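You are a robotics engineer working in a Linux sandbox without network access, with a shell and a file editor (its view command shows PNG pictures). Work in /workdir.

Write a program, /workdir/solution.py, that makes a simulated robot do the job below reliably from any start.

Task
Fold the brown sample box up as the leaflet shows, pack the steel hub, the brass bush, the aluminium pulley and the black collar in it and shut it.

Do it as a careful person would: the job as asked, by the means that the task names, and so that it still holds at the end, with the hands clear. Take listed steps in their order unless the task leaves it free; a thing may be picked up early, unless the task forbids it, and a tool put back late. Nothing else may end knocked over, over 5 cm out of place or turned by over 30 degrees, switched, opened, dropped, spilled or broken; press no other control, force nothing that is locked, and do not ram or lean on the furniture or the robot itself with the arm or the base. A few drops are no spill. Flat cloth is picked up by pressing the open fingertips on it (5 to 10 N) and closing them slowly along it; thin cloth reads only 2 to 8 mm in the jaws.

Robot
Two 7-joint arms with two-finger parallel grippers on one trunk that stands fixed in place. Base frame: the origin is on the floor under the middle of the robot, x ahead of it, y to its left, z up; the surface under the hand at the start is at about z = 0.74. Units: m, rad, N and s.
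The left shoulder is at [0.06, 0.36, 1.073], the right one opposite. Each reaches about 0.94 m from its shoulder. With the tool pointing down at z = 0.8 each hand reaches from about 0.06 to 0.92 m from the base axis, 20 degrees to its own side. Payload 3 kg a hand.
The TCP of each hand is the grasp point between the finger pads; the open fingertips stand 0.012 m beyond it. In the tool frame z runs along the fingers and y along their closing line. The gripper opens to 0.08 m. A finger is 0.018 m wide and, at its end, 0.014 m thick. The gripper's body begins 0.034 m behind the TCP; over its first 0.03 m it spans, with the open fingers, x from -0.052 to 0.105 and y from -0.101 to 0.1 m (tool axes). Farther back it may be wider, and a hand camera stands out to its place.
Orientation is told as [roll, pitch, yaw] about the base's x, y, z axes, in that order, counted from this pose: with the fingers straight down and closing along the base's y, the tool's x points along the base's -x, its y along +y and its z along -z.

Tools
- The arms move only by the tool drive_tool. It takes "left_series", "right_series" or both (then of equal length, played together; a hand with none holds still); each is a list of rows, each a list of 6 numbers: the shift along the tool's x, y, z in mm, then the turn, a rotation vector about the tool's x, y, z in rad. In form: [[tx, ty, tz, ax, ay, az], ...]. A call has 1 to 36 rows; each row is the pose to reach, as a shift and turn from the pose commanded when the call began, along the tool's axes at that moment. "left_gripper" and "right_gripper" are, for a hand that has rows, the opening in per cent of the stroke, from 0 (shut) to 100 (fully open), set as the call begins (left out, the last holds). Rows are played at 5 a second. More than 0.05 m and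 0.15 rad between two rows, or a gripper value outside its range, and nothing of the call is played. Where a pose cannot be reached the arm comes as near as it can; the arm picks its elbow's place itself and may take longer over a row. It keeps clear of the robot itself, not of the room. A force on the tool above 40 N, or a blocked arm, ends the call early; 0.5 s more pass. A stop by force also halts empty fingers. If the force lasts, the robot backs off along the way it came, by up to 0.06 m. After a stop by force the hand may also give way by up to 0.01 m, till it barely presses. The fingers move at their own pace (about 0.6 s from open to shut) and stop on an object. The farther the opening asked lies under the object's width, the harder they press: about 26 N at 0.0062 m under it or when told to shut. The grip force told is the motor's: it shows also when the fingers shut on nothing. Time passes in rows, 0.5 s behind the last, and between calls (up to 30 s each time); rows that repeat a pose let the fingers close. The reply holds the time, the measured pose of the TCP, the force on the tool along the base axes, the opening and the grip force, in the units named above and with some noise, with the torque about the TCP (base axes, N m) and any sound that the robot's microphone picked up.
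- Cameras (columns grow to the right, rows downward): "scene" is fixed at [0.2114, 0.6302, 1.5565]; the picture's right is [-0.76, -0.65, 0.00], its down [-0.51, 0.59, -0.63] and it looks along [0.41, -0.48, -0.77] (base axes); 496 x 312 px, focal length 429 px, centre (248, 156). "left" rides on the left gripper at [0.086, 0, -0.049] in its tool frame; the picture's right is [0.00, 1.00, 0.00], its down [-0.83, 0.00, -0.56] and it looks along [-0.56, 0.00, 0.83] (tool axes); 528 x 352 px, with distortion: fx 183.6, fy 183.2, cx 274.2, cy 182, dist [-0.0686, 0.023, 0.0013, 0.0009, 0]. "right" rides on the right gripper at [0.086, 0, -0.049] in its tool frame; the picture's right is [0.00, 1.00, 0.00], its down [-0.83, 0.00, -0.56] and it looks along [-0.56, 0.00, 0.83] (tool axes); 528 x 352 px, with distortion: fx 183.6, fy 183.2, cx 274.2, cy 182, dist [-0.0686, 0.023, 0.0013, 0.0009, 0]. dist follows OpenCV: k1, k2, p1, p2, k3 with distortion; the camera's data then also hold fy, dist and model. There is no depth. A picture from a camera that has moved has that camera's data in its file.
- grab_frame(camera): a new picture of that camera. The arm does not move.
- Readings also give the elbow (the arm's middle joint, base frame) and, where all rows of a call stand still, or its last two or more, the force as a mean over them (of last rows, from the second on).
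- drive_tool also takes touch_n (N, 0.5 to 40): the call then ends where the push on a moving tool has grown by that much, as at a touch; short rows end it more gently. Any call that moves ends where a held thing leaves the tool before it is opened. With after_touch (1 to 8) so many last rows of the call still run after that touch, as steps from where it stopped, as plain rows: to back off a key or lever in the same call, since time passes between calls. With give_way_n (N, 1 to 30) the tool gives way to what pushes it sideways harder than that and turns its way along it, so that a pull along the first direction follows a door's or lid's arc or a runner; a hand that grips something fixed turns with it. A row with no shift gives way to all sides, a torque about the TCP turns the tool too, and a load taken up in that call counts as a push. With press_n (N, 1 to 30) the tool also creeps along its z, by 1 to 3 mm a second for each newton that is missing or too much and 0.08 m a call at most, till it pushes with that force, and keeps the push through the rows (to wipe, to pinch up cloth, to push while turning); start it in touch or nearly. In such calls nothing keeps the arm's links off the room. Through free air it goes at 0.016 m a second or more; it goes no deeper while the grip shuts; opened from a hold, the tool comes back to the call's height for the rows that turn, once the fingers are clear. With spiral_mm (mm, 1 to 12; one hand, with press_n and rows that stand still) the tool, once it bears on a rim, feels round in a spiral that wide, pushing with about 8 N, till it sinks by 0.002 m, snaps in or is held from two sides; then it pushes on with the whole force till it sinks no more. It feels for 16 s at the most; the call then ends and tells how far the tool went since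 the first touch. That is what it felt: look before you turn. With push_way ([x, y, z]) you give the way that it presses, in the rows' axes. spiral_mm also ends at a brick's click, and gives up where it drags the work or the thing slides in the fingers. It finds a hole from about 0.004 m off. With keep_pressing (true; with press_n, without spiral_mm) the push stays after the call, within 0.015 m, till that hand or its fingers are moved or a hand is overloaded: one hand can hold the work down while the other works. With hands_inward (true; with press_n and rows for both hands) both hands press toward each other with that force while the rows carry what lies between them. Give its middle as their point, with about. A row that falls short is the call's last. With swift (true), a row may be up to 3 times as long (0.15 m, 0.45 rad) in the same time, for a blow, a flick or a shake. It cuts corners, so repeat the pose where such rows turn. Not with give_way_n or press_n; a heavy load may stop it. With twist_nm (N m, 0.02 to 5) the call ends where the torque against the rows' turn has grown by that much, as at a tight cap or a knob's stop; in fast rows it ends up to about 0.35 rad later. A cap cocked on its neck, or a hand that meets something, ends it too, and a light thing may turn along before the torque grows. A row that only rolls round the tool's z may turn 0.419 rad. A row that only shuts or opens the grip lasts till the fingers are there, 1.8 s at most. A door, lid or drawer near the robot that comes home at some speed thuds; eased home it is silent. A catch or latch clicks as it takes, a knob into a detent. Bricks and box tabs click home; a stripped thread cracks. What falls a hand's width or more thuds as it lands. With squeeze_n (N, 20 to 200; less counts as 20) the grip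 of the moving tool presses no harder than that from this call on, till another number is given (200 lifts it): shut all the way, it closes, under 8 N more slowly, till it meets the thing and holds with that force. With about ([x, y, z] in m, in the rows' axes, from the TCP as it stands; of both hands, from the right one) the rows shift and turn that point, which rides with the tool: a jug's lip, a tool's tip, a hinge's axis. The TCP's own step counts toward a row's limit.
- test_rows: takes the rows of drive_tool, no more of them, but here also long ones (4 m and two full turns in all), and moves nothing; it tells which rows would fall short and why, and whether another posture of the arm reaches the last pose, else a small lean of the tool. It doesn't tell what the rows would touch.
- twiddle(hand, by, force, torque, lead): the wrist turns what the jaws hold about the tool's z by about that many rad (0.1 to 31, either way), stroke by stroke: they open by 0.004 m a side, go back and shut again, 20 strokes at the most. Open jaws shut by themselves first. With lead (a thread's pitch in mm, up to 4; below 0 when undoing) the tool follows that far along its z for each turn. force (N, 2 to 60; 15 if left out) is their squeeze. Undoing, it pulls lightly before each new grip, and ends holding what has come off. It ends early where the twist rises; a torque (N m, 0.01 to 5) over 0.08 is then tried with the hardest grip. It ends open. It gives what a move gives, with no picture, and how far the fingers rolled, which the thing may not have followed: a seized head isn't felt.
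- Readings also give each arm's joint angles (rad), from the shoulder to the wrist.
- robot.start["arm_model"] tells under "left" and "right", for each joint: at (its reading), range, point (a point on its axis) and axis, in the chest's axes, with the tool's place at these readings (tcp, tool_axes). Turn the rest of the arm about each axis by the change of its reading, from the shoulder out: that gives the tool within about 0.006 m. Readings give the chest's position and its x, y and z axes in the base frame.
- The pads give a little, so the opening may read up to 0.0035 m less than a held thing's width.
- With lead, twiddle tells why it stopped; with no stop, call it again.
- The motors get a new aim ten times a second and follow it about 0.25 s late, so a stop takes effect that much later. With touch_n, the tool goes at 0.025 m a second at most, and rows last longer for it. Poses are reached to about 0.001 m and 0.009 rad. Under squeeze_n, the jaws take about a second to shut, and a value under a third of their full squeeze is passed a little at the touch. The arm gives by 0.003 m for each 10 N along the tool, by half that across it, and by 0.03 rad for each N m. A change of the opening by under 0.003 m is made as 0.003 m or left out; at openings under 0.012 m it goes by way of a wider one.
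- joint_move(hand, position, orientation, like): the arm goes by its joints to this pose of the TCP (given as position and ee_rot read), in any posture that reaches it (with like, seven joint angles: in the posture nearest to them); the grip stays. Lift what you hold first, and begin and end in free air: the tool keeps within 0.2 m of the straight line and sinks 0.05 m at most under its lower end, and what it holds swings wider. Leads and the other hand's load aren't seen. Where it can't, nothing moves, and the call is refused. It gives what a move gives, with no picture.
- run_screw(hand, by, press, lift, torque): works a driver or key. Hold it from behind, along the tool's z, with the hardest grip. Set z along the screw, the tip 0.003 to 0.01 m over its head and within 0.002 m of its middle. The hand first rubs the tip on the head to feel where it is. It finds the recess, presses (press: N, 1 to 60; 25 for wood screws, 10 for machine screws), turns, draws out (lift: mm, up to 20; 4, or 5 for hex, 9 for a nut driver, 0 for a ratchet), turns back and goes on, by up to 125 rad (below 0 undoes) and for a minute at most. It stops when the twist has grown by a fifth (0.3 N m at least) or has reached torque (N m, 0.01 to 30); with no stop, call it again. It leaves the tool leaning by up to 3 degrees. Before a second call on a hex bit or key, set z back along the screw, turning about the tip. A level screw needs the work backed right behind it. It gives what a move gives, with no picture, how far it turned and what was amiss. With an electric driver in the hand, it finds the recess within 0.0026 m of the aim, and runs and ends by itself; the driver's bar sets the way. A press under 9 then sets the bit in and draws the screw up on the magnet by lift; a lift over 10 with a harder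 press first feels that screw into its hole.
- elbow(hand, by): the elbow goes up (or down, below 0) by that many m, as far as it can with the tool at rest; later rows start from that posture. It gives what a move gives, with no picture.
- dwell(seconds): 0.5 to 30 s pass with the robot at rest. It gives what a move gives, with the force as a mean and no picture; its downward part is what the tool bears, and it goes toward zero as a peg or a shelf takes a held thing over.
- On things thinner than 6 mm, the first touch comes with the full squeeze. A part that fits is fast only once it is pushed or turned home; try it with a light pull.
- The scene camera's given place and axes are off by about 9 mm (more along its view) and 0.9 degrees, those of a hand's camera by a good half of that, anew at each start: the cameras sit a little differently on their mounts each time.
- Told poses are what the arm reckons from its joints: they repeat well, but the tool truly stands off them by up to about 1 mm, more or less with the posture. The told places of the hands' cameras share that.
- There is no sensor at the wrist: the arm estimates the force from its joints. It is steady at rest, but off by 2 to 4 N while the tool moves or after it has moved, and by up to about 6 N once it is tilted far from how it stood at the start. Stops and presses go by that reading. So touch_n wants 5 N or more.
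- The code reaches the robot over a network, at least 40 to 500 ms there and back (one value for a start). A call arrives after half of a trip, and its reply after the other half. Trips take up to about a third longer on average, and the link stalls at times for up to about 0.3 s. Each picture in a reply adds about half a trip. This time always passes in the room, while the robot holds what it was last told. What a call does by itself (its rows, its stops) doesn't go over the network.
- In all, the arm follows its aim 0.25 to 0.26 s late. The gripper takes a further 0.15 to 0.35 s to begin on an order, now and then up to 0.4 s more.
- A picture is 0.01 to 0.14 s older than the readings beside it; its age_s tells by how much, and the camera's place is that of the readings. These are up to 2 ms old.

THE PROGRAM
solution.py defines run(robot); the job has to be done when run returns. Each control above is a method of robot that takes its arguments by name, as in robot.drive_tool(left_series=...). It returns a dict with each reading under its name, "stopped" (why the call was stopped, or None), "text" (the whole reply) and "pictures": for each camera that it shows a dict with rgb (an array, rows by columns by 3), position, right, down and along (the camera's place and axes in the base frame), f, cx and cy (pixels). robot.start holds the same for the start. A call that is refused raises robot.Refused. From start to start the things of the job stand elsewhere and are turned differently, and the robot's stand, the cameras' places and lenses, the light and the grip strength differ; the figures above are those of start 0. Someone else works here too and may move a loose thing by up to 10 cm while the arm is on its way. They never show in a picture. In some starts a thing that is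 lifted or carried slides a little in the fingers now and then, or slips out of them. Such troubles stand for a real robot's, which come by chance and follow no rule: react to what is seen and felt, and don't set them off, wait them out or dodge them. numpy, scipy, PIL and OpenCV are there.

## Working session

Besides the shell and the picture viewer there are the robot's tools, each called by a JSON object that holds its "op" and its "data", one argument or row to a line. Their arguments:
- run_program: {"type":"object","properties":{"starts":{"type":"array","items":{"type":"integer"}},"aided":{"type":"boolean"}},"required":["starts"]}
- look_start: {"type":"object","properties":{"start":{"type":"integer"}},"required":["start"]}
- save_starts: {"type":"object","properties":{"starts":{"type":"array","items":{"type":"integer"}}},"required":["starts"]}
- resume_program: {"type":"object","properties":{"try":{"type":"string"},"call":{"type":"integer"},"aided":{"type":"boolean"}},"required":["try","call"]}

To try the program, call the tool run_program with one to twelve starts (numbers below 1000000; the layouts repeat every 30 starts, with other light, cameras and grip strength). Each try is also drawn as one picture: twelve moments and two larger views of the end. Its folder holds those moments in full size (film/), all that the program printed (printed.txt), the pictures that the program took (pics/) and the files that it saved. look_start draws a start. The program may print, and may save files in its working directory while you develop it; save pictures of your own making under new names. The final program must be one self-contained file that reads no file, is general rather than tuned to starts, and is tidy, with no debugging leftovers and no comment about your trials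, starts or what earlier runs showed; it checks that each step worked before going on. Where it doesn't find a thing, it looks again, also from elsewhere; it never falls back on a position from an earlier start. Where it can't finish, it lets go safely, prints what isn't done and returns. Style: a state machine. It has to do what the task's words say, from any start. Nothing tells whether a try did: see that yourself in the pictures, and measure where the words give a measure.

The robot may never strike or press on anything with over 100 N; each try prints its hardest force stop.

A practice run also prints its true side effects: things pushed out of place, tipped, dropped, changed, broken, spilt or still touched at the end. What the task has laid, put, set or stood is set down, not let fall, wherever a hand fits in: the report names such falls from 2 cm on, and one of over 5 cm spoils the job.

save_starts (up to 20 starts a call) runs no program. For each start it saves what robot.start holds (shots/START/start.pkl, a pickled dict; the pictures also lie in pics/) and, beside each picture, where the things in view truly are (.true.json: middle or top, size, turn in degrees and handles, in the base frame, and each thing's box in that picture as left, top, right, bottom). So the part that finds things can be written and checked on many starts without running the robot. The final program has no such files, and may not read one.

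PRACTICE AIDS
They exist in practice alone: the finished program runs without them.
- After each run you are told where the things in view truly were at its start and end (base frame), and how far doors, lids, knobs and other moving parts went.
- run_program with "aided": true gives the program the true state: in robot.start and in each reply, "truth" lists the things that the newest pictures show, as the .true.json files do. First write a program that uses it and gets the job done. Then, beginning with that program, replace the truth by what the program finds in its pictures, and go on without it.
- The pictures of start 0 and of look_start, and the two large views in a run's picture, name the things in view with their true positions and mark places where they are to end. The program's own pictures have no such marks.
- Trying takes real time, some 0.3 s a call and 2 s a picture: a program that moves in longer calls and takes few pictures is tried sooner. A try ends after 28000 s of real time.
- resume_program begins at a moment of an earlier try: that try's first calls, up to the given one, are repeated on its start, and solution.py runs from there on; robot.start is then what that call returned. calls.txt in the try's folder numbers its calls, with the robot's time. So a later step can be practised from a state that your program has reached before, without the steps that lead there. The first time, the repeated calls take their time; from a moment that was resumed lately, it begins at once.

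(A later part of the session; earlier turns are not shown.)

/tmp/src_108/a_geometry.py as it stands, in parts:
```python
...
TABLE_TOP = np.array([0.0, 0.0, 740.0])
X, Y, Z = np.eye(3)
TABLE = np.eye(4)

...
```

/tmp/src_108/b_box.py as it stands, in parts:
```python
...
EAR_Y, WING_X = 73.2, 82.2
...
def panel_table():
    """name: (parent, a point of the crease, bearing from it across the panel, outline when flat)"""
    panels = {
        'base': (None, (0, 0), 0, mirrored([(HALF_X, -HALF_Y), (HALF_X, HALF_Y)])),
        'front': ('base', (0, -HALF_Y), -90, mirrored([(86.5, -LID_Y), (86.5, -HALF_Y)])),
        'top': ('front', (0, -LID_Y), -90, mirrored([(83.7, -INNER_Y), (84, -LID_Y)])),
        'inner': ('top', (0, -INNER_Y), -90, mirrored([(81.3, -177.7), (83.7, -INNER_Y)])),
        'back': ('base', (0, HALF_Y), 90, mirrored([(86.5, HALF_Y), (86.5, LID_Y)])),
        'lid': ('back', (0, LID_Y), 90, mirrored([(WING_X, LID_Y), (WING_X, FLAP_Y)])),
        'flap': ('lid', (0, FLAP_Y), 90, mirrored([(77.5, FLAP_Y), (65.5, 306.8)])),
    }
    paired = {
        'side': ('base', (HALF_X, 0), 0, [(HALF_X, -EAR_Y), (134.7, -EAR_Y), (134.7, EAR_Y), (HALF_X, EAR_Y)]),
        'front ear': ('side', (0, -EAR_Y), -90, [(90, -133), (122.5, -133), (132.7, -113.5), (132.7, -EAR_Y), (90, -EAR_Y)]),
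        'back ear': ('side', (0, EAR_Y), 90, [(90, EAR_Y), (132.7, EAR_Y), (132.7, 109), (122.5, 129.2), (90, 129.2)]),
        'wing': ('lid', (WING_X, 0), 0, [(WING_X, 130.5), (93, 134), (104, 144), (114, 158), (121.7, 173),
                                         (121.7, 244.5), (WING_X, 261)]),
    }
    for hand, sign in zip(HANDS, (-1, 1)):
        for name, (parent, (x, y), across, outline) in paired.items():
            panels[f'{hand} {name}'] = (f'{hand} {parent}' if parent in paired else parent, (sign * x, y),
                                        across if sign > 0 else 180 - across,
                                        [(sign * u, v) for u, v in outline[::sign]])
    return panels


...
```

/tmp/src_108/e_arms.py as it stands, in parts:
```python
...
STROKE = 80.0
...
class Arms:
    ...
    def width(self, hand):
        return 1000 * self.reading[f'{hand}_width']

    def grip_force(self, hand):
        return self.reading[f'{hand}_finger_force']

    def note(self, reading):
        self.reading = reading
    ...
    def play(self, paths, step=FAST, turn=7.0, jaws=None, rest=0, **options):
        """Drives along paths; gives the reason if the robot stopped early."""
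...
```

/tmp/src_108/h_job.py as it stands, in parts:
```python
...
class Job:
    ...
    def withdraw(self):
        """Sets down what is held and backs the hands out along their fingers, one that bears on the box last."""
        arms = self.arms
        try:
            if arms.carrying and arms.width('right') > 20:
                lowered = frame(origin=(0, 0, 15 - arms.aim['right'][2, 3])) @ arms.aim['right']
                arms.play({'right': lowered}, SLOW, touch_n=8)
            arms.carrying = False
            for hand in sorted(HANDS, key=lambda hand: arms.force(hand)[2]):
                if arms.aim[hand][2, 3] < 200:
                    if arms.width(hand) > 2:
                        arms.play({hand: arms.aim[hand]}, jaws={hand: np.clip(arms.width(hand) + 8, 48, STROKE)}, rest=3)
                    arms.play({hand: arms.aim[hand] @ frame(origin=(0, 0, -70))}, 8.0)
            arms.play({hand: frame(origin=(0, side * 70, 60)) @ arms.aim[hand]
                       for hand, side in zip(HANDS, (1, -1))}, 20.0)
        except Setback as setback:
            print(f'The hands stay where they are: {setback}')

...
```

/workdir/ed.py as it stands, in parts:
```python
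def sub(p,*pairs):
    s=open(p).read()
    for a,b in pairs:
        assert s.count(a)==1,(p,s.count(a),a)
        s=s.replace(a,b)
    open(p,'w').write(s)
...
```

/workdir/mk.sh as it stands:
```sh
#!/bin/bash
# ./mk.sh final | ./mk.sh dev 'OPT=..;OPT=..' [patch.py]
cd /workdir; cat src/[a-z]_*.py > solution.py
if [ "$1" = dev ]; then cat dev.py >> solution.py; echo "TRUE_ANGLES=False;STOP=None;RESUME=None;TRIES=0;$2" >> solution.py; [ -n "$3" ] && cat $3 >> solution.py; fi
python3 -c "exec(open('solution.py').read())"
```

```bash
cd /workdir && cat > /tmp/e1.py <<'EOF'
from ed import *
sub('src/a_geometry.py', ("X, Y, Z = np.eye(3)\n", "X, Z = np.eye(3)[[0, 2]]\n"))
sub('src/e_arms.py', ("""    def grip_force(self, hand):
        return self.reading[f'{hand}_finger_force']

""", ""))
sub('src/b_box.py', ("""        'front ear': ('side', (0, -EAR_Y), -90, [(90, -133), (122.5, -133), (132.7, -113.5), (132.7, -EAR_Y), (90, -EAR_Y)]),
""", """        'front ear': ('side', (0, -EAR_Y), -90, [(90, -133), (122.5, -133), (132.7, -113.5), (132.7, -EAR_Y),
                                                 (90, -EAR_Y)]),
"""))
sub('src/h_job.py', ("""                        arms.play({hand: arms.aim[hand]}, jaws={hand: np.clip(arms.width(hand) + 8, 48, STROKE)}, rest=3)
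""", """                        opening = np.clip(arms.width(hand) + 8, 48, STROKE)
                        arms.play({hand: arms.aim[hand]}, jaws={hand: opening}, rest=3)
"""))
EOF
PYTHONPATH=. python3 /tmp/e1.py; grep -n "\bX\b" src/*.py | head; grep -n grip_force dev.py; ./mk.sh final; python3 -m pyflakes solution.py; cat src/g_folds.py
```

```text
src/a_geometry.py:19:X, Z = np.eye(3)[[0, 2]]
src/g_folds.py:31:        rotation = spin(Z, np.degrees((x2 - x1) / span)) @ spin(X, np.degrees((z1 - z2) / span)) @ attitude(0, lean)
src/g_folds.py:291:        tipped = base @ pivot(np.array([0, -78.0, 0]), X, 10) @ np.linalg.inv(base) @ frame(origin=(0, 0, 1)) @ pinch
# ---------------------------------------------------------------- folding

class Folder:
    """The hand motions that fold the card. `base` is always the box frame.

    A crease springs back by about two fifths, so it is bent far beyond its place and held there.
    """

    SETTING_TIME = 10

    def __init__(self, arms):
        self.arms = arms
        self.level = dict.fromkeys(HANDS, 0.6)   # the height at which each hand last felt the table

    def hold_down(self, hand, base, place, azimuth, lean=0.0, newtons=22, width=56):
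        """Keeps the card from sliding, with two fingertips that hover over it."""
        def pose_at(height):
            return self.holder(base, place, azimuth, lean, height)

        self.arms.fly({hand: pose_at(30)}, jaws={hand: width})
        self.arms.press(hand, pose_at, CARD + self.level[hand], newtons)

    @staticmethod
    def holder(base, place, azimuth, lean, height):
        return tool(base, attitude(azimuth, *lean * unit(azimuth)), (*place, height), CAMERA_EDGE if lean else TIP)

    @staticmethod
    def fingers(edge, span, first, second, lean):
        """Puts the backs of the two fingertips at (outward, height) from a crease, leaning outward."""
        (x1, z1), (x2, z2) = first, second
        rotation = spin(Z, np.degrees((x2 - x1) / span)) @ spin(X, np.degrees((z1 - z2) / span)) @ attitude(0, lean)
        return tool(edge, rotation, ((x1 + x2) / 2, 0, (z1 + z2) / 2 + 0.31 * max(lean, 0)), BACK_EDGE)

    def feel_edge(self, hand, edge, length, width, newtons, lead):
        """Slides the first finger along the table against the card's edge.

        Gives the aim that bears on the edge with that force, as (distance from the crease, height of the table).
        """
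        arms, span = self.arms, width + 20

        def height():
            return carry(arms.pose(hand), BACK_EDGE)[2]

        def hover(z):
            return self.fingers(edge, span, (length + 5, z), (length + 5 + lead, z), -2)

        def slide(x, z):
            arms.move({hand: self.fingers(edge, span, (x, z - 0.7), (x + lead, z + 0.8), -2)}, CREEP)

        arms.fly({hand: hover(30)}, jaws={hand: width})
        arms.move({hand: hover(self.level[hand] + 3.5)}, WARY)
        sag = np.clip(0.7 * (self.level[hand] + 3.7 - height()), -0.5, 1.2)
        arms.move({hand: hover(self.level[hand] + sag - 2.5)}, CREEP)
        self.level[hand] = height()
        level = self.level[hand] + sag
        slide(length + 5, level)
        x = length - 1
        for _ in range(7):
            slide(x, level)
            level -= np.clip(height() - self.level[hand] - 1.2, 0, 1)      # pushing makes the hand ride up
            lacking = newtons - edge[:3, 0] @ arms.force(hand)
            if lacking < 1:
                return x, level
            x -= min(2, lacking / 1.5)
        raise Setback('the edge of the card was not felt')

    def lift_edge(self, hand, edge, length, width=32):
        """Raises a flat panel: the fingers take turns to rub its edge upward, then swing it up."""
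        lead = 5
        x, level = self.feel_edge(hand, edge, length, width, 14, lead)
        low, high = level + 1.5, level + 5

        def at(first, second, lean):
            return self.fingers(edge, width + 20, first, second, lean)

        def first_lifts(x, lean):
            return [at((x, high), (x + lead, low), lean), at((x, high), (x, low), lean),
                    at((x + lead, high), (x, low), lean)]

        def second_lifts(x, lean):
            return [at((x + lead, low), (x, high), lean), at((x, low), (x, high), lean),
                    at((x, low), (x + lead, high), lean)]

        def swung(x, angle):
            dx, dz = length * (unit(angle) - (cos(12), 10 / length))
            return at((x + lead + dx, high + dz), (x + dx, low + dz), 5)

        self.arms.move({hand: first_lifts(x - 0.3, -2) + second_lifts(x - 1.2, 5) + first_lifts(x - 2, 5)}, CREEP, 0.85)
        self.arms.move({hand: [swung(x - 1.5, angle) for angle in np.linspace(np.degrees(10 / length), 50, 12)]}, 1.5)
        self.arms.move({hand: [at((length + 12, z), (length + 12, z), 0) for z in (15, 45)]}, BRISK)

    def fold_panel(self, worker, edge, length, angle, top, base, *hold):
        """One hand holds the card down while the other raises a panel and, given a `top`, creases it."""
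        holder = OTHER[worker]
        # The worker hovers as near as it will come, so that the holding arm makes room while it can still move.
        for height, outward in ((100, 20), (65, -12)):
            self.arms.fly({holder: self.holder(base, *hold, height),
                           worker: tool(edge, attitude(0), (length + outward, 0, height))})
        self.hold_down(holder, base, *hold)
        if angle < 12:
            self.lift_edge(worker, edge, length)
        if top:
            self.crease(worker, edge, length, np.clip(angle, 15, 55), top)
        self.arms.rise(100, step=BRISK)

    def crease(self, hand, edge, length, start, top):
        """Bends a raised panel from `start` to `top` degrees, first by its edge and then by its face."""
        def path(*places):
            return {hand: [tool(edge, attitude(0, lean), (x, 0, z), BACK_EDGE) for x, z, lean in places]}

        def on_edge(angle, squeeze):
            return length * cos(angle) + 1.5 * sin(angle) - squeeze, max(4, length * sin(angle) - 10), 0

        def on_face(angle):
            radius, over = 8 + 0.515 * length, max(angle - 90, 0)
            return (radius * cos(angle) + 1.5 * sin(angle) - 2,
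                    1.5 + radius * sin(angle) - 1.5 * cos(angle) - over / 30, np.clip(over / 2, 15, 20))

        arms, outside = self.arms, on_edge(start - 5, -8)
        arms.move(path((outside[0], 60, 0)), BRISK, jaws={hand: 32})
        arms.move(path(outside, on_edge(start, -3)), WARY)
        arms.move(path(*(on_edge(angle, 4) for angle in np.linspace(start, 60, 6))), 1.0)
        arms.move(path(on_face(80), *map(on_face, np.linspace(90, top, 7))), SLOW)
        arms.wait(self.SETTING_TIME)
        arms.move(path(*map(on_face, np.linspace(top, 80, 6)), (length - 10, 32, 0), (length - 5, 90, 0)), WARY)

    def set_sides(self, edges):
        """Nudges the sides to a slight outward lean, at which the ears prop the fold of the front wall."""
        def poses(*places):
            return {hand: [tool(edge, attitude(0, 8), (x, 0, z), BACK_EDGE) for x, z in places]
                    for hand, edge in edges.items()}

        self.arms.fly({hand: path[0] for hand, path in poses((24, 80)).items()}, jaws=dict.fromkeys(edges, 70))
        self.arms.move(poses((24, 38), (16, 38)), WARY)
        self.arms.move(poses((5.2, 38)), 1.5, rest=2)
        self.arms.move(poses((24, 38), (24, 90)), WARY)

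    def turn_ears(self, base, end, ears, top):
        """Swings the ears at the front (end -1) or back (end 1) inward; `ears` holds (sign, angle of its side)."""
        worker = 'right' if end < 0 else 'left'
        held_at = (0, 160 if end < 0 else -115)

        def pushing(sign, side, angle, height=11.0, gap=0.0):
            along, outward = unit(angle + 90) * (sign, end), unit(angle) * (sign, end)
            lean = np.interp(angle, (40, 90), (14, 2))
            crease = np.array([sign * (HALF_X + 9.5 * cos(side) / sin(side)), end * EAR_Y])
            return tool(base, attitude(bearing(outward), *lean * outward),
                        (*(crease + 40 * along + (1.5 + gap) * outward), height + 0.16 * lean), BACK_EDGE)

        self.arms.fly({OTHER[worker]: self.holder(base, held_at, -90 * end, 0, 100),
                       worker: pushing(*ears[0], 0, 90, 20)}, jaws={worker: 0})
        self.hold_down(OTHER[worker], base, held_at, -90 * end, newtons=16, width=STROKE)
        for ear in ears:
            self.arms.fly({worker: pushing(*ear, 0, 70, 20)})
            self.arms.move({worker: [pushing(*ear, 0, gap=20), pushing(*ear, 0, gap=8)]}, WARY)
            self.arms.move({worker: [pushing(*ear, angle) for angle in np.linspace(0, top, 34)]}, 4.0)
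            self.arms.wait(self.SETTING_TIME)
            self.arms.move({worker: [pushing(*ear, angle) for angle in np.linspace(top, 70, 10)]
                            + [pushing(*ear, 70, 70)]}, BRISK)
        self.arms.rise(100, step=BRISK)

    @staticmethod
    def on_inner_wall(front, top, inner, along):
        """A point on the outer face of the inner wall, as (distance before the box's middle, height)."""
        slope = front + top + inner
        return ((HALF_Y, CARD / 2) + WALL * unit(front) + WALL_TOP * unit(front + top)
                + along * unit(slope) + CARD / 2 * unit(slope - 90))

    def raise_front(self, base, box):
        """Lifts the front wall by the edge of the inner wall and gives its creases a first bend."""
        arms, edge, length = self.arms, base @ flat(0, 0, -90), 179.5

        def at(*places):
            return [tool(edge, attitude(0), (x, 0, z), BACK_EDGE) for x, z in places]

        def both(first, second):
            return self.fingers(edge, 100, first, second, -2)

        def on_edge(angle):
            x, z = self.on_inner_wall(angle, 0.46 * angle, 0.46 * angle, INNER) + (squeeze, 0)
            z, lead = low + max(0, z - 4), 4 * max(0, 1 - angle / 25)
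            return (x + lead, z + lead), (x, z)

        arms.fly({'left': self.holder(base, (0, 160), 90, 0, 100), 'right': at((195, 100))[0]}, jaws={'right': STROKE})
        self.hold_down('left', base, (0, 160), 90, newtons=18, width=STROKE)
        if box['front'] + box['top'] < 20:
            x, level = self.feel_edge('right', edge, length, STROKE, 8, 4)
            squeeze, low = x - length, level - 0.7
            arms.move({'right': [both((x + first, low + 4), (x + second, low))
                                 for first, second in ((0, 4), (0, 0), (4, 0))]}, CREEP)
            arms.move({'right': [both(*on_edge(angle)) for angle in np.linspace(1.5, 32, 16)]}, 3.0)
            # The fingers take turns to step down, so that the edge cannot slip from under them.
            x, z = on_edge(32)[1]
            steps = [(x, z), (x + 5, z), (x + 5, z - 8), (x, z - 8)]
            arms.move({'right': [both(step, steps[0]) for step in steps] + [both(steps[-1], step) for step in steps]},
                      SLOW, 1.5)
        else:
            x, z = self.on_inner_wall(box['front'], box['top'], 0, INNER)
            arms.move({'right': at((x + 15, max(z - 12, 4)), (x - 4, max(z - 12, 4)), (143, 60))}, 3.0)
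        for place in ((118, 65), (95, 73)):
            arms.move({'right': at(place)}, 3.0)
            arms.wait(self.SETTING_TIME / 2)
        arms.move({'right': at((150, 73), (160, 100))}, 10.0)
        arms.rise(100, step=BRISK)

    @staticmethod
    def over_front(base, inner_finger, height, width):
        """The right hand across the front wall, its inner finger that far before the box's middle."""
        return tool(base, attitude(0, -4), (0, -inner_finger - width / 2, height))

    def roll_front(self, base, box):
        """Rolls the inner wall over the ears with one finger and clamps it against the front wall."""
        arms = self.arms

        def pushing(front, top, inner, back=0.0, up=0.0):
            slope = front + top + inner
            x, z = self.on_inner_wall(front, top, inner, 36)
            return self.over_front(base, x + 7 + 7 * sin(slope) * abs(sin(slope)) + back,
                                   z + 7 * abs(sin(slope) * cos(slope)) + up, 48)

        def astride(outer_finger, height, width):
            return tool(base, attitude(0, -4, -25), (0, -outer_finger, height), (0, width / 2, 12))

        rest = box['front'] - 5, box['top'], box['inner']
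        bent_over = sum(rest) > 115
        arms.fly({'left': self.holder(base, (0, 160), 90, 0, 100),
                  'right': astride(130, 100, 60) if bent_over else pushing(*rest, back=20, up=55)},
                 jaws={'right': 60 if bent_over else 48})
        self.hold_down('left', base, (0, 160), 90, newtons=18, width=STROKE)
        if bent_over:
            arms.move({'right': [astride(130, 36, 60), astride(80, 36, 60)]}, 4.0)
            arms.move({'right': astride(80, 38, 36)}, 3.0, jaws={'right': 36}, rest=2)
        else:
            arms.move({'right': pushing(*rest, back=15)}, WARY)
            arms.move({'right': [pushing(*angles) for angles in (rest, (62, 40, 3), (75, 48, 8), (88, 55, 12))]}, 4.0)
            arms.move({'right': [pushing(89, 65, 13), pushing(89, 75, 15)]}, SLOW)
            arms.move({'right': [self.over_front(base, 40, 45, 48), self.over_front(base, 40, 38, 48)]}, SLOW)
        arms.move({'right': self.over_front(base, 42, 38, 36)}, SLOW, 2.0, jaws={'right': 36}, rest=2)
        arms.move({'right': self.over_front(base, 42, 22, 36)}, SLOW)
        for width in (28, 21, 16):
            arms.move({'right': self.over_front(base, 78.3 - width, 20, width)}, SLOW, jaws={'right': width}, rest=2)

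    def press_front(self, base, latched=False):
        """The jaws guide the double wall without gripping it, while the palm presses its tabs home."""
        arms, clicks = self.arms, self.arms.clicks

        def at(height, width=10.0):
            return {'right': self.over_front(base, 78.8 - width, self.level['right'] + height, width)}

        def pressed_home(newtons):
            height, unloaded = 7.0, arms.force('right')[2]
            for _ in range(6):
                arms.move(at(height), CREEP if height == 7 else 1.0, rest=2)
                load = arms.force('right')[2] - unloaded
                if load > (12 if arms.clicks > clicks else newtons - 3):
                    break
                height -= min((newtons - load) / 3.2, 2.5)
            return latched or arms.clicks > clicks

        for attempt in range(6):
            arms.move(at(13, 16), SLOW, jaws={'right': 16}, rest=2)
            arms.move(at(12), SLOW, jaws={'right': 12.1}, rest=6)
            if pressed_home(23):
                break
            # Tabs that stand on the rims of their slots drop in when the loaded wall is pinched.
            arms.grip('right', 0, squeeze_n=20)
            arms.move(at(7.5), 1.0)
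            arms.grip('right', 13)
            if pressed_home(min(27 + attempt, 31)):
                break
        arms.move(at(13), SLOW, jaws={'right': 18}, rest=2)
        arms.rise(100, ['right'], WARY)
        arms.rise(100, step=BRISK)

    @staticmethod
    def on_lid(back, lid, along, off=CARD / 2):
        """A point outside the lid, as (y, height)."""
        return (HALF_Y, CARD / 2) + WALL * unit(back) + along * unit(back + lid) + off * unit(back + lid - 90)

    def raise_back(self, base):
        """Tips the tray to get a finger under the lid, and creases the back wall upright."""
        arms = self.arms

        def under(y, height):
            return tool(base, attitude(-90, 0, 40), (0, y, height), CAMERA_EDGE)

        def lifting(*angles):
            return [under(*self.on_lid(back, lid, 126)) for back, lid in angles]

        pinch = tool(base, attitude(0), (0, -73.3, 12))
        tipped = base @ pivot(np.array([0, -78.0, 0]), X, 10) @ np.linalg.inv(base) @ frame(origin=(0, 0, 1)) @ pinch
        arms.fly({'right': frame(origin=(0, 0, 65)) @ pinch, 'left': under(320, 90)}, jaws={'right': 40, 'left': 0})
        arms.move({'right': pinch, 'left': under(312, 30)}, WARY)
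        arms.grip('right', 0, squeeze_n=40)
        if not 6 < arms.width('right') < 13:
            raise Setback('the front wall was not gripped')
        arms.move({'right': tipped}, turn=1.2)
        arms.move({'left': [under(290, 17), under(254, 17)]}, WARY)
        arms.move({'right': pinch, 'left': under(254, 19)}, turn=1.2)
        arms.move({'left': lifting((3, 5), (10, 9), (20, 12), (35, 13), (50, 13), (65, 13), (80, 12), (90, 12))}, 8.0)
        arms.wait(self.SETTING_TIME)
        arms.move({'left': lifting((75, 5), (60, 0), (45, 0), (28, 0)) + [under(320, 110)]}, 15.0)
        arms.grip('right', 14.5)
        self.press_front(base, latched=True)

    def shut_lid(self, base, box):
        """Swings the lid over with the left hand and tucks its flap in with the right."""
        arms, width = self.arms, 60

        def fork(back, lid, along, gap=0.0):
            """The forward finger of the left hand on the lid."""
            rotation, normal = attitude(180, 0, 40), np.array([0, *unit(back + lid - 90)])
            place = (0, *self.on_lid(back, lid, along)) + normal * (gap + 7 * abs(normal @ rotation[:, 1]))
            return tool(base, rotation, place, (0, -width / 2 - 7, 12))

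        def astride(lid):
            """One finger of the left hand behind the back wall and the other on the lid."""
            behind = np.array([HALF_Y + 1.7, 38])
            front = min((self.on_lid(90, lid, along) for along in np.arange(30, 70, 0.1)),
                        key=lambda point: abs(np.linalg.norm(point - behind) - width))
            return tool(base, attitude(180, 0, 180 - bearing(front - behind) % 360), (0, *(front + behind) / 2))

        def finger(y, height, point=BACK_EDGE):
            return tool(base, attitude(-90, 0, -18), (0, y, height), point)

        def on_flap(lid, flap, off=CARD / 2):
            slope = 90 + lid + flap
            return finger(*(self.on_lid(90, lid, LID, 0) + 25 * unit(slope) + off * unit(slope - 90)))

        rest, bent = box['back'] - 5, max(box['lid'] - 5, 0)
        arms.fly({'left': tool(base, attitude(180), (0, 290, 200))}, jaws={'left': width})
        arms.fly({'right': finger(-74, 80, CAMERA_EDGE), 'left': fork(rest, bent, 200, 60)}, jaws={'right': 56})
        arms.press('right', lambda height: finger(-74, height, CAMERA_EDGE), 52, 18)
        arms.fly({'left': fork(rest, bent, 126, 15)})
        swing = [(back, min(12, 3 + (back - rest) / 2), 126) for back in np.linspace(rest + 2, 80, 4)]
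        arms.move({'left': [fork(back, max(lid, bent), along)
                            for back, lid, along in swing + [(90, 14, 124), (90, 32, 115)]]}, WARY)
        arms.move({'right': [finger(-74, 57, CAMERA_EDGE), finger(-150, 70, CAMERA_EDGE)]}, WARY)
        arms.move({'right': finger(-130, 110)}, jaws={'right': 0})
        arms.move({'left': [fork(90, max(lid, bent), along) for lid, along in ((42, 100), (52, 80), (59, 66))]}, 3.0)
        gives = dict.fromkeys(HANDS, np.zeros(3))
        arms.strain({'left': astride(60)}, gives)
        arms.move({'right': on_flap(60, box['flap'], 16)}, 10.0)
        arms.move({'right': on_flap(60, box['flap'])}, SLOW)
        for lid, flap in ((61, 80), (63, 95), (67, 102), (72, 103), (77, 103)):
            arms.strain({'left': astride(lid), 'right': on_flap(lid, flap)}, gives)
        arms.move({'right': finger(-95, 62)}, SLOW)
        arms.move({'right': finger(-150, 90)}, BRISK)
        for lid in (83, 88):
            arms.strain({'left': astride(lid)}, gives)
        arms.wait(self.SETTING_TIME)
        arms.move({'left': tool(base, attitude(180, 0, 12), (0, 60, 75))}, SLOW)
        arms.rise(120)

    def level_lid(self, base):
        """Presses the front of the shut lid down until it is flush with the walls."""
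        def above(height):
            return tool(base, attitude(-90), (0, -40, height))

        self.arms.fly({'right': above(110)}, jaws={'right': STROKE})
        self.arms.move({'right': above(70)}, WARY)
        self.arms.move({'right': above(self.level['right'] + WALL + CARD - 1)}, 1.0)
        self.arms.wait(self.SETTING_TIME)
        self.arms.move({'right': above(65)}, 1.0)
        self.arms.rise(120)
python3.13: No module named pyflakes
```

```bash
cd /workdir && ls; ls *.png v/*.png 2>/dev/null | grep -i leaf
```

```text
__pycache__
at.sh
dev.py
ed.py
eye.py
fing.pkl
kin.py
last.sh
lay.py
lib.py
mk.sh
mkprobe.sh
pics
probe.py
runs
shots
solution.py
src
start0
steps.py
tr.sh
v
vis.py
x.py
```

```bash
cd /workdir; ls pics | head -30
```

```text
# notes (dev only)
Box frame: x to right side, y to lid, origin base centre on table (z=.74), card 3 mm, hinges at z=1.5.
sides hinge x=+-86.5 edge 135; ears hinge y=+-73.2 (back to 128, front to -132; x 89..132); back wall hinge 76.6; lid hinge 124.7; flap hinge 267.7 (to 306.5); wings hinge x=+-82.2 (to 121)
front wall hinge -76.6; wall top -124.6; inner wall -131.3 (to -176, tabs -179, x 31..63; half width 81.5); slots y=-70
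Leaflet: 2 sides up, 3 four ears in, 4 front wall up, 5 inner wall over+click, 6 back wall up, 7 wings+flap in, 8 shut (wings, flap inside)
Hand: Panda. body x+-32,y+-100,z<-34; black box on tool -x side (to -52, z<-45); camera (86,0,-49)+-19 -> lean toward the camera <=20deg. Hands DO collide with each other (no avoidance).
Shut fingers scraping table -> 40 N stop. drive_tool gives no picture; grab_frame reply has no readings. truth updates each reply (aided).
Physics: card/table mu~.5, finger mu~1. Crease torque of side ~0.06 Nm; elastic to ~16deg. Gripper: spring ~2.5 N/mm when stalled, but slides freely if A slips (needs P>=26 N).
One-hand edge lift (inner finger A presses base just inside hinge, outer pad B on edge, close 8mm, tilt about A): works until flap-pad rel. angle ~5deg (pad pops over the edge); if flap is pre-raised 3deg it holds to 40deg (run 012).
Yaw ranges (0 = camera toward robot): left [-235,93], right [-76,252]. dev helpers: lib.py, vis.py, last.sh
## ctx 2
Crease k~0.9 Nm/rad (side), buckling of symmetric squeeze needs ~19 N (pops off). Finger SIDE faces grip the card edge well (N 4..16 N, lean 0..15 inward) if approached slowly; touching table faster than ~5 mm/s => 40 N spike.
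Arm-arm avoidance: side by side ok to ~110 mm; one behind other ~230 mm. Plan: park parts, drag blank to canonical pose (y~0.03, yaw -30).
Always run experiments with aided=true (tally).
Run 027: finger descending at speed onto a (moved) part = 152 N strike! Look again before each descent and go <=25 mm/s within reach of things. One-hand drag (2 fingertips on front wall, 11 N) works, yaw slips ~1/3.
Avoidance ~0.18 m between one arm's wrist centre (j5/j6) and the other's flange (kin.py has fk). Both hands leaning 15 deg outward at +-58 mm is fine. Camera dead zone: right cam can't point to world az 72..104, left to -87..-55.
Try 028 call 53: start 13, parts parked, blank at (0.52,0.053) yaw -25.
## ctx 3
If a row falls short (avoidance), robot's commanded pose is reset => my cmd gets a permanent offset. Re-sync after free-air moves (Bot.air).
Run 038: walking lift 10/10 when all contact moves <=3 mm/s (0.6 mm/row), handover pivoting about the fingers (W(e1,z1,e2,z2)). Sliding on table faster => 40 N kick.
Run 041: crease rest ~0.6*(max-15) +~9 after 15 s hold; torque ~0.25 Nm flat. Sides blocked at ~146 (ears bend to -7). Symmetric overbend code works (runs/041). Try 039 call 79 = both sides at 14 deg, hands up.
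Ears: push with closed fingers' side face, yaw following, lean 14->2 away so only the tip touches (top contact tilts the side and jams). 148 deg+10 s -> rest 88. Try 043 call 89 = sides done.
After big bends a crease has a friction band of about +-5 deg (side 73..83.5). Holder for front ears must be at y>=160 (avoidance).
Try 046 call 125 = ears done, hands up. (lg prints the clock; ./at.sh clock gives the call number)
```

View /workdir/start0/pics/000_scene.png

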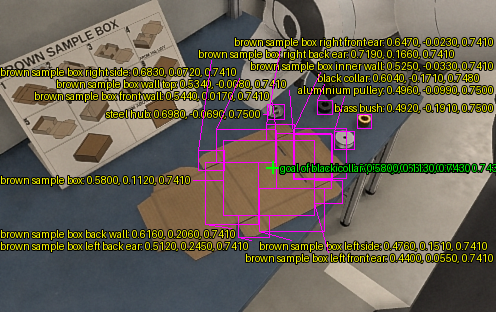

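```bash
cd /workdir && ./mk.sh final && cp -r src /tmp/src_109
```

```text
(no output)
```

{"op": "run_program", "data": {
  "starts": [30,31,32,33,34,35,36,37,38,39,40,41]
}}

```text
start 30: the program ran to its end; ended at 1495 s after 649 calls; force stops 0; side effects: none; picture: runs/109_start30/film.png
truly, at the start (base frame, m): brown sample box middle [0.58, 0.112, 0.741], turned -21.0 degrees; steel hub middle [0.698, -0.069, 0.75], turned 51.0 degrees; brown sample box inside top [0.58, 0.113, 0.743], turned -21.0 degrees; brass bush middle [0.492, -0.191, 0.75], turned 28.0 degrees; aluminium pulley middle [0.496, -0.099, 0.75], turned 89.0 degrees; black collar middle [0.604, -0.171, 0.748], turned 42.0 degrees; brown sample box back wall middle [0.616, 0.206, 0.741], turned to -0.0 degrees (shut 90.0, open 0.0); brown sample box lid middle [0.65, 0.295, 0.741], turned to 0.0 degrees (shut 90.0, open 0.0); brown sample box left back ear middle [0.512, 0.245, 0.741], turned to 0.0 degrees (shut 90.0, open 0.0); brown sample box left lid wing middle [0.557, 0.334, 0.741], turned to 0.0 degrees (shut 90.0, open 0.0); brown sample box right lid wing middle [0.744, 0.262, 0.741], turned to 0.0 degrees (shut 90.0, open 0.0); brown sample box right back ear middle [0.719, 0.166, 0.741], turned to 0.0 degrees (shut 90.0, open 0.0); brown sample box lid flap middle [0.682, 0.38, 0.741], turned to 0.0 degrees (shut 90.0, open 0.0); brown sample box left side middle [0.476, 0.151, 0.741], turned to 0.0 degrees (shut 90.0, open 0.0); brown sample box right side middle [0.683, 0.072, 0.741], turned to 0.0 degrees (shut 90.0, open 0.0); brown sample box inner wall middle [0.525, -0.033, 0.741], turned to 0.0 degrees (shut 90.0, open 0.0)
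truly, at the end (base frame, m): brown sample box left lid wing middle [0.49, -0.101, 0.77], turned to 90.9 degrees (shut 90.0, open 0.0); brown sample box right lid wing middle [0.632, -0.179, 0.77], turned to 93.8 degrees (shut 90.0, open 0.0); brown sample box left side middle [0.483, -0.103, 0.766], turned to 89.3 degrees (shut 90.0, open 0.0); brown sample box right side middle [0.636, -0.185, 0.766], turned to 89.3 degrees (shut 90.0, open 0.0); brown sample box lid middle [0.563, -0.138, 0.789], turned to 93.1 degrees (shut 90.0, open 0.0); brown sample box back wall middle [0.596, -0.076, 0.766], turned to 87.4 degrees (shut 90.0, open 0.0); brown sample box wall top middle [0.524, -0.209, 0.79], turned to 78.5 degrees (shut 90.0, open 0.0); brown sample box inner wall middle [0.526, -0.205, 0.767], turned to 100.5 degrees (shut 90.0, open 0.0); brown sample box front wall middle [0.523, -0.211, 0.766], turned to 89.5 degrees (shut 90.0, open 0.0)
truly, parts that move: brown sample box back wall turns from 90 (shut) to 0 (open) degrees: -0 at the start, -1.1 to 90.6 on the way, 87.4 at the end; brown sample box lid turns from 90 (shut) to 0 (open) degrees: 0 at the start, -0.3 to 93.1 on the way, 93.1 at the end; brown sample box left back ear turns from 90 (shut) to 0 (open) degrees: 0 at the start, -13.2 to 145.3 on the way, 89.6 at the end; brown sample box left lid wing turns from 90 (shut) to 0 (open) degrees: 0 at the start, 0 to 153 on the way, 90.9 at the end; brown sample box right lid wing turns from 90 (shut) to 0 (open) degrees: 0 at the start, 0 to 157.9 on the way, 93.8 at the end; brown sample box right back ear turns from 90 (shut) to 0 (open) degrees: 0 at the start, -12.3 to 143.3 on the way, 89.5 at the end; brown sample box lid flap turns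 from 90 (shut) to 0 (open) degrees: 0 at the start, 0 to 103.7 on the way, 86.5 at the end; brown sample box left side turns from 90 (shut) to 0 (open) degrees: 0 at the start, 0 to 142.4 on the way, 89.3 at the end
The box is folded, packed and shut.

start 31: the program ran to its end; ended at 1752 s after 686 calls; force stops 0; side effects: none; picture: runs/109_start31/film.png
truly, at the start (base frame, m): brown sample box middle [0.664, 0.223, 0.741], turned 13.0 degrees; steel hub middle [0.481, -0.196, 0.75], turned 3.0 degrees; brown sample box inside top [0.664, 0.225, 0.743], turned 13.0 degrees; brass bush middle [0.643, 0.001, 0.75], turned -10.0 degrees; aluminium pulley middle [0.643, -0.072, 0.75], turned -78.0 degrees; black collar middle [0.503, 0.01, 0.748], turned 73.0 degrees; brown sample box left back ear middle [0.534, 0.296, 0.741], turned to 0.0 degrees (shut 90.0, open 0.0); brown sample box left side middle [0.556, 0.198, 0.741], turned to 0.0 degrees (shut 90.0, open 0.0); brown sample box left lid wing middle [0.522, 0.395, 0.741], turned to 0.0 degrees (shut 90.0, open 0.0); brown sample box left front ear middle [0.579, 0.098, 0.741], turned to -0.0 degrees (shut 90.0, open 0.0); brown sample box back wall middle [0.641, 0.321, 0.741], turned to -0.0 degrees (shut 90.0, open 0.0); brown sample box lid middle [0.62, 0.414, 0.741], turned to 0.0 degrees (shut 90.0, open 0.0); brown sample box front wall middle [0.687, 0.125, 0.741], turned to -0.0 degrees (shut 90.0, open 0.0); brown sample box wall top middle [0.693, 0.098, 0.741], turned to -0.0 degrees (shut 90.0, open 0.0); brown sample box inner wall middle [0.699, 0.072, 0.741], turned to 0.0 degrees (shut 90.0, open 0.0); brown sample box lid flap middle [0.6, 0.503,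 0.741], turned to 0.0 degrees (shut 90.0, open 0.0)
truly, at the end (base frame, m): brown sample box left lid wing middle [0.495, -0.102, 0.771], turned to 94.2 degrees (shut 90.0, open 0.0); brown sample box right lid wing middle [0.638, -0.178, 0.771], turned to 93.4 degrees (shut 90.0, open 0.0); brown sample box left side middle [0.489, -0.102, 0.766], turned to 89.2 degrees (shut 90.0, open 0.0); brown sample box right side middle [0.642, -0.183, 0.766], turned to 89.2 degrees (shut 90.0, open 0.0); brown sample box lid middle [0.568, -0.137, 0.789], turned to 91.0 degrees (shut 90.0, open 0.0); brown sample box back wall middle [0.601, -0.074, 0.766], turned to 89.4 degrees (shut 90.0, open 0.0); brown sample box wall top middle [0.531, -0.207, 0.79], turned to 77.9 degrees (shut 90.0, open 0.0); brown sample box inner wall middle [0.533, -0.204, 0.767], turned to 101.1 degrees (shut 90.0, open 0.0); brown sample box front wall middle [0.529, -0.21, 0.766], turned to 89.5 degrees (shut 90.0, open 0.0); leaflet middle [0.958, 0.165, 0.873], turned -90.0 degrees
truly, parts that move: brown sample box left back ear turns from 90 (shut) to 0 (open) degrees: 0 at the start, -16.9 to 140.5 on the way, 89.5 at the end; brown sample box left side turns from 90 (shut) to 0 (open) degrees: 0 at the start, 0 to 143.6 on the way, 89.2 at the end; brown sample box left lid wing turns from 90 (shut) to 0 (open) degrees: 0 at the start, 0 to 157.9 on the way, 94.2 at the end; brown sample box left front ear turns from 90 (shut) to 0 (open) degrees: -0 at the start, -16.5 to 142.4 on the way, 89.6 at the end; brown sample box back wall turns from 90 (shut) to 0 (open) degrees: -0 at the start, -0.9 to 90.5 on the way, 89.4 at the end; brown sample box lid turns from 90 (shut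) to 0 (open) degrees: 0 at the start, -0.3 to 91 on the way, 91 at the end; brown sample box front wall turns from 90 (shut) to 0 (open) degrees: -0 at the start, -0 to 91.6 on the way, 89.5 at the end; brown sample box wall top turns from 90 (shut) to 0 (open) degrees: -0 at the start, -0.2 to 79.8 on the way, 77.9 at the end
The box is folded, packed and shut.

start 32: the program ran to its end; ended at 1702 s after 642 calls; force stops 0; side effects: none; picture: runs/109_start32/film.png
truly, at the start (base frame, m): brown sample box middle [0.478, 0.178, 0.741], turned -12.0 degrees; steel hub middle [0.376, -0.115, 0.75], turned 135.0 degrees; brown sample box inside top [0.478, 0.18, 0.743], turned -12.0 degrees; brass bush middle [0.52, -0.147, 0.75], turned 39.0 degrees; aluminium pulley middle [0.689, -0.071, 0.75], turned 175.0 degrees; black collar middle [0.48, -0.246, 0.748], turned 100.0 degrees; brown sample box right side middle [0.586, 0.155, 0.741], turned to 0.0 degrees (shut 90.0, open 0.0); brown sample box right back ear middle [0.607, 0.253, 0.741], turned to 0.0 degrees (shut 90.0, open 0.0); leaflet middle [0.8, 0.218, 0.873], turned -79.0 degrees; brown sample box back wall middle [0.499, 0.277, 0.741], turned to -0.0 degrees (shut 90.0, open 0.0); brown sample box right front ear middle [0.564, 0.055, 0.741], turned to -0.0 degrees (shut 90.0, open 0.0); brown sample box right lid wing middle [0.618, 0.351, 0.741], turned to 0.0 degrees (shut 90.0, open 0.0); brown sample box front wall middle [0.456, 0.08, 0.741], turned to -0.0 degrees (shut 90.0, open 0.0); brown sample box wall top middle [0.45, 0.053, 0.741], turned to -0.0 degrees (shut 90.0, open 0.0); brown sample box lid middle [0.519, 0.37, 0.741], turned to 0.0 degrees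 (shut 90.0, open 0.0); brown sample box inner wall middle [0.444, 0.027, 0.741], turned to 0.0 degrees (shut 90.0, open 0.0)
truly, at the end (base frame, m): brown sample box right lid wing middle [0.487, -0.166, 0.771], turned to 93.7 degrees (shut 90.0, open 0.0); brown sample box left lid wing middle [0.34, -0.1, 0.771], turned to 93.3 degrees (shut 90.0, open 0.0); brown sample box right side middle [0.492, -0.171, 0.766], turned to 89.1 degrees (shut 90.0, open 0.0); brown sample box left side middle [0.333, -0.1, 0.766], turned to 89.1 degrees (shut 90.0, open 0.0); brown sample box lid middle [0.415, -0.13, 0.79], turned to 90.9 degrees (shut 90.0, open 0.0); brown sample box back wall middle [0.444, -0.065, 0.766], turned to 88.9 degrees (shut 90.0, open 0.0); brown sample box wall top middle [0.382, -0.202, 0.79], turned to 78.7 degrees (shut 90.0, open 0.0); brown sample box inner wall middle [0.384, -0.199, 0.767], turned to 100.3 degrees (shut 90.0, open 0.0); brown sample box front wall middle [0.381, -0.205, 0.766], turned to 89.5 degrees (shut 90.0, open 0.0)
truly, parts that move: brown sample box right side turns from 90 (shut) to 0 (open) degrees: 0 at the start, 0 to 143.4 on the way, 89.1 at the end; brown sample box right back ear turns from 90 (shut) to 0 (open) degrees: 0 at the start, -16.1 to 140.9 on the way, 89.5 at the end; brown sample box back wall turns from 90 (shut) to 0 (open) degrees: -0 at the start, -0.9 to 90.5 on the way, 88.9 at the end; brown sample box right front ear turns from 90 (shut) to 0 (open) degrees: -0 at the start, -15.4 to 141.5 on the way, 89.6 at the end; brown sample box right lid wing turns from 90 (shut) to 0 (open) degrees: 0 at the start, 0 to 157 on the way, 93.7 at the end; brown sample box front wall turns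 from 90 (shut) to 0 (open) degrees: -0 at the start, -0 to 92 on the way, 89.5 at the end; brown sample box wall top turns from 90 (shut) to 0 (open) degrees: -0 at the start, -0.2 to 80 on the way, 78.7 at the end; brown sample box lid turns from 90 (shut) to 0 (open) degrees: 0 at the start, -0.3 to 90.9 on the way, 90.9 at the end
The box is folded, packed and shut.

start 33: the program ran to its end; ended at 1729 s after 675 calls; force stops 0; side effects: none; picture: runs/109_start33/film.png
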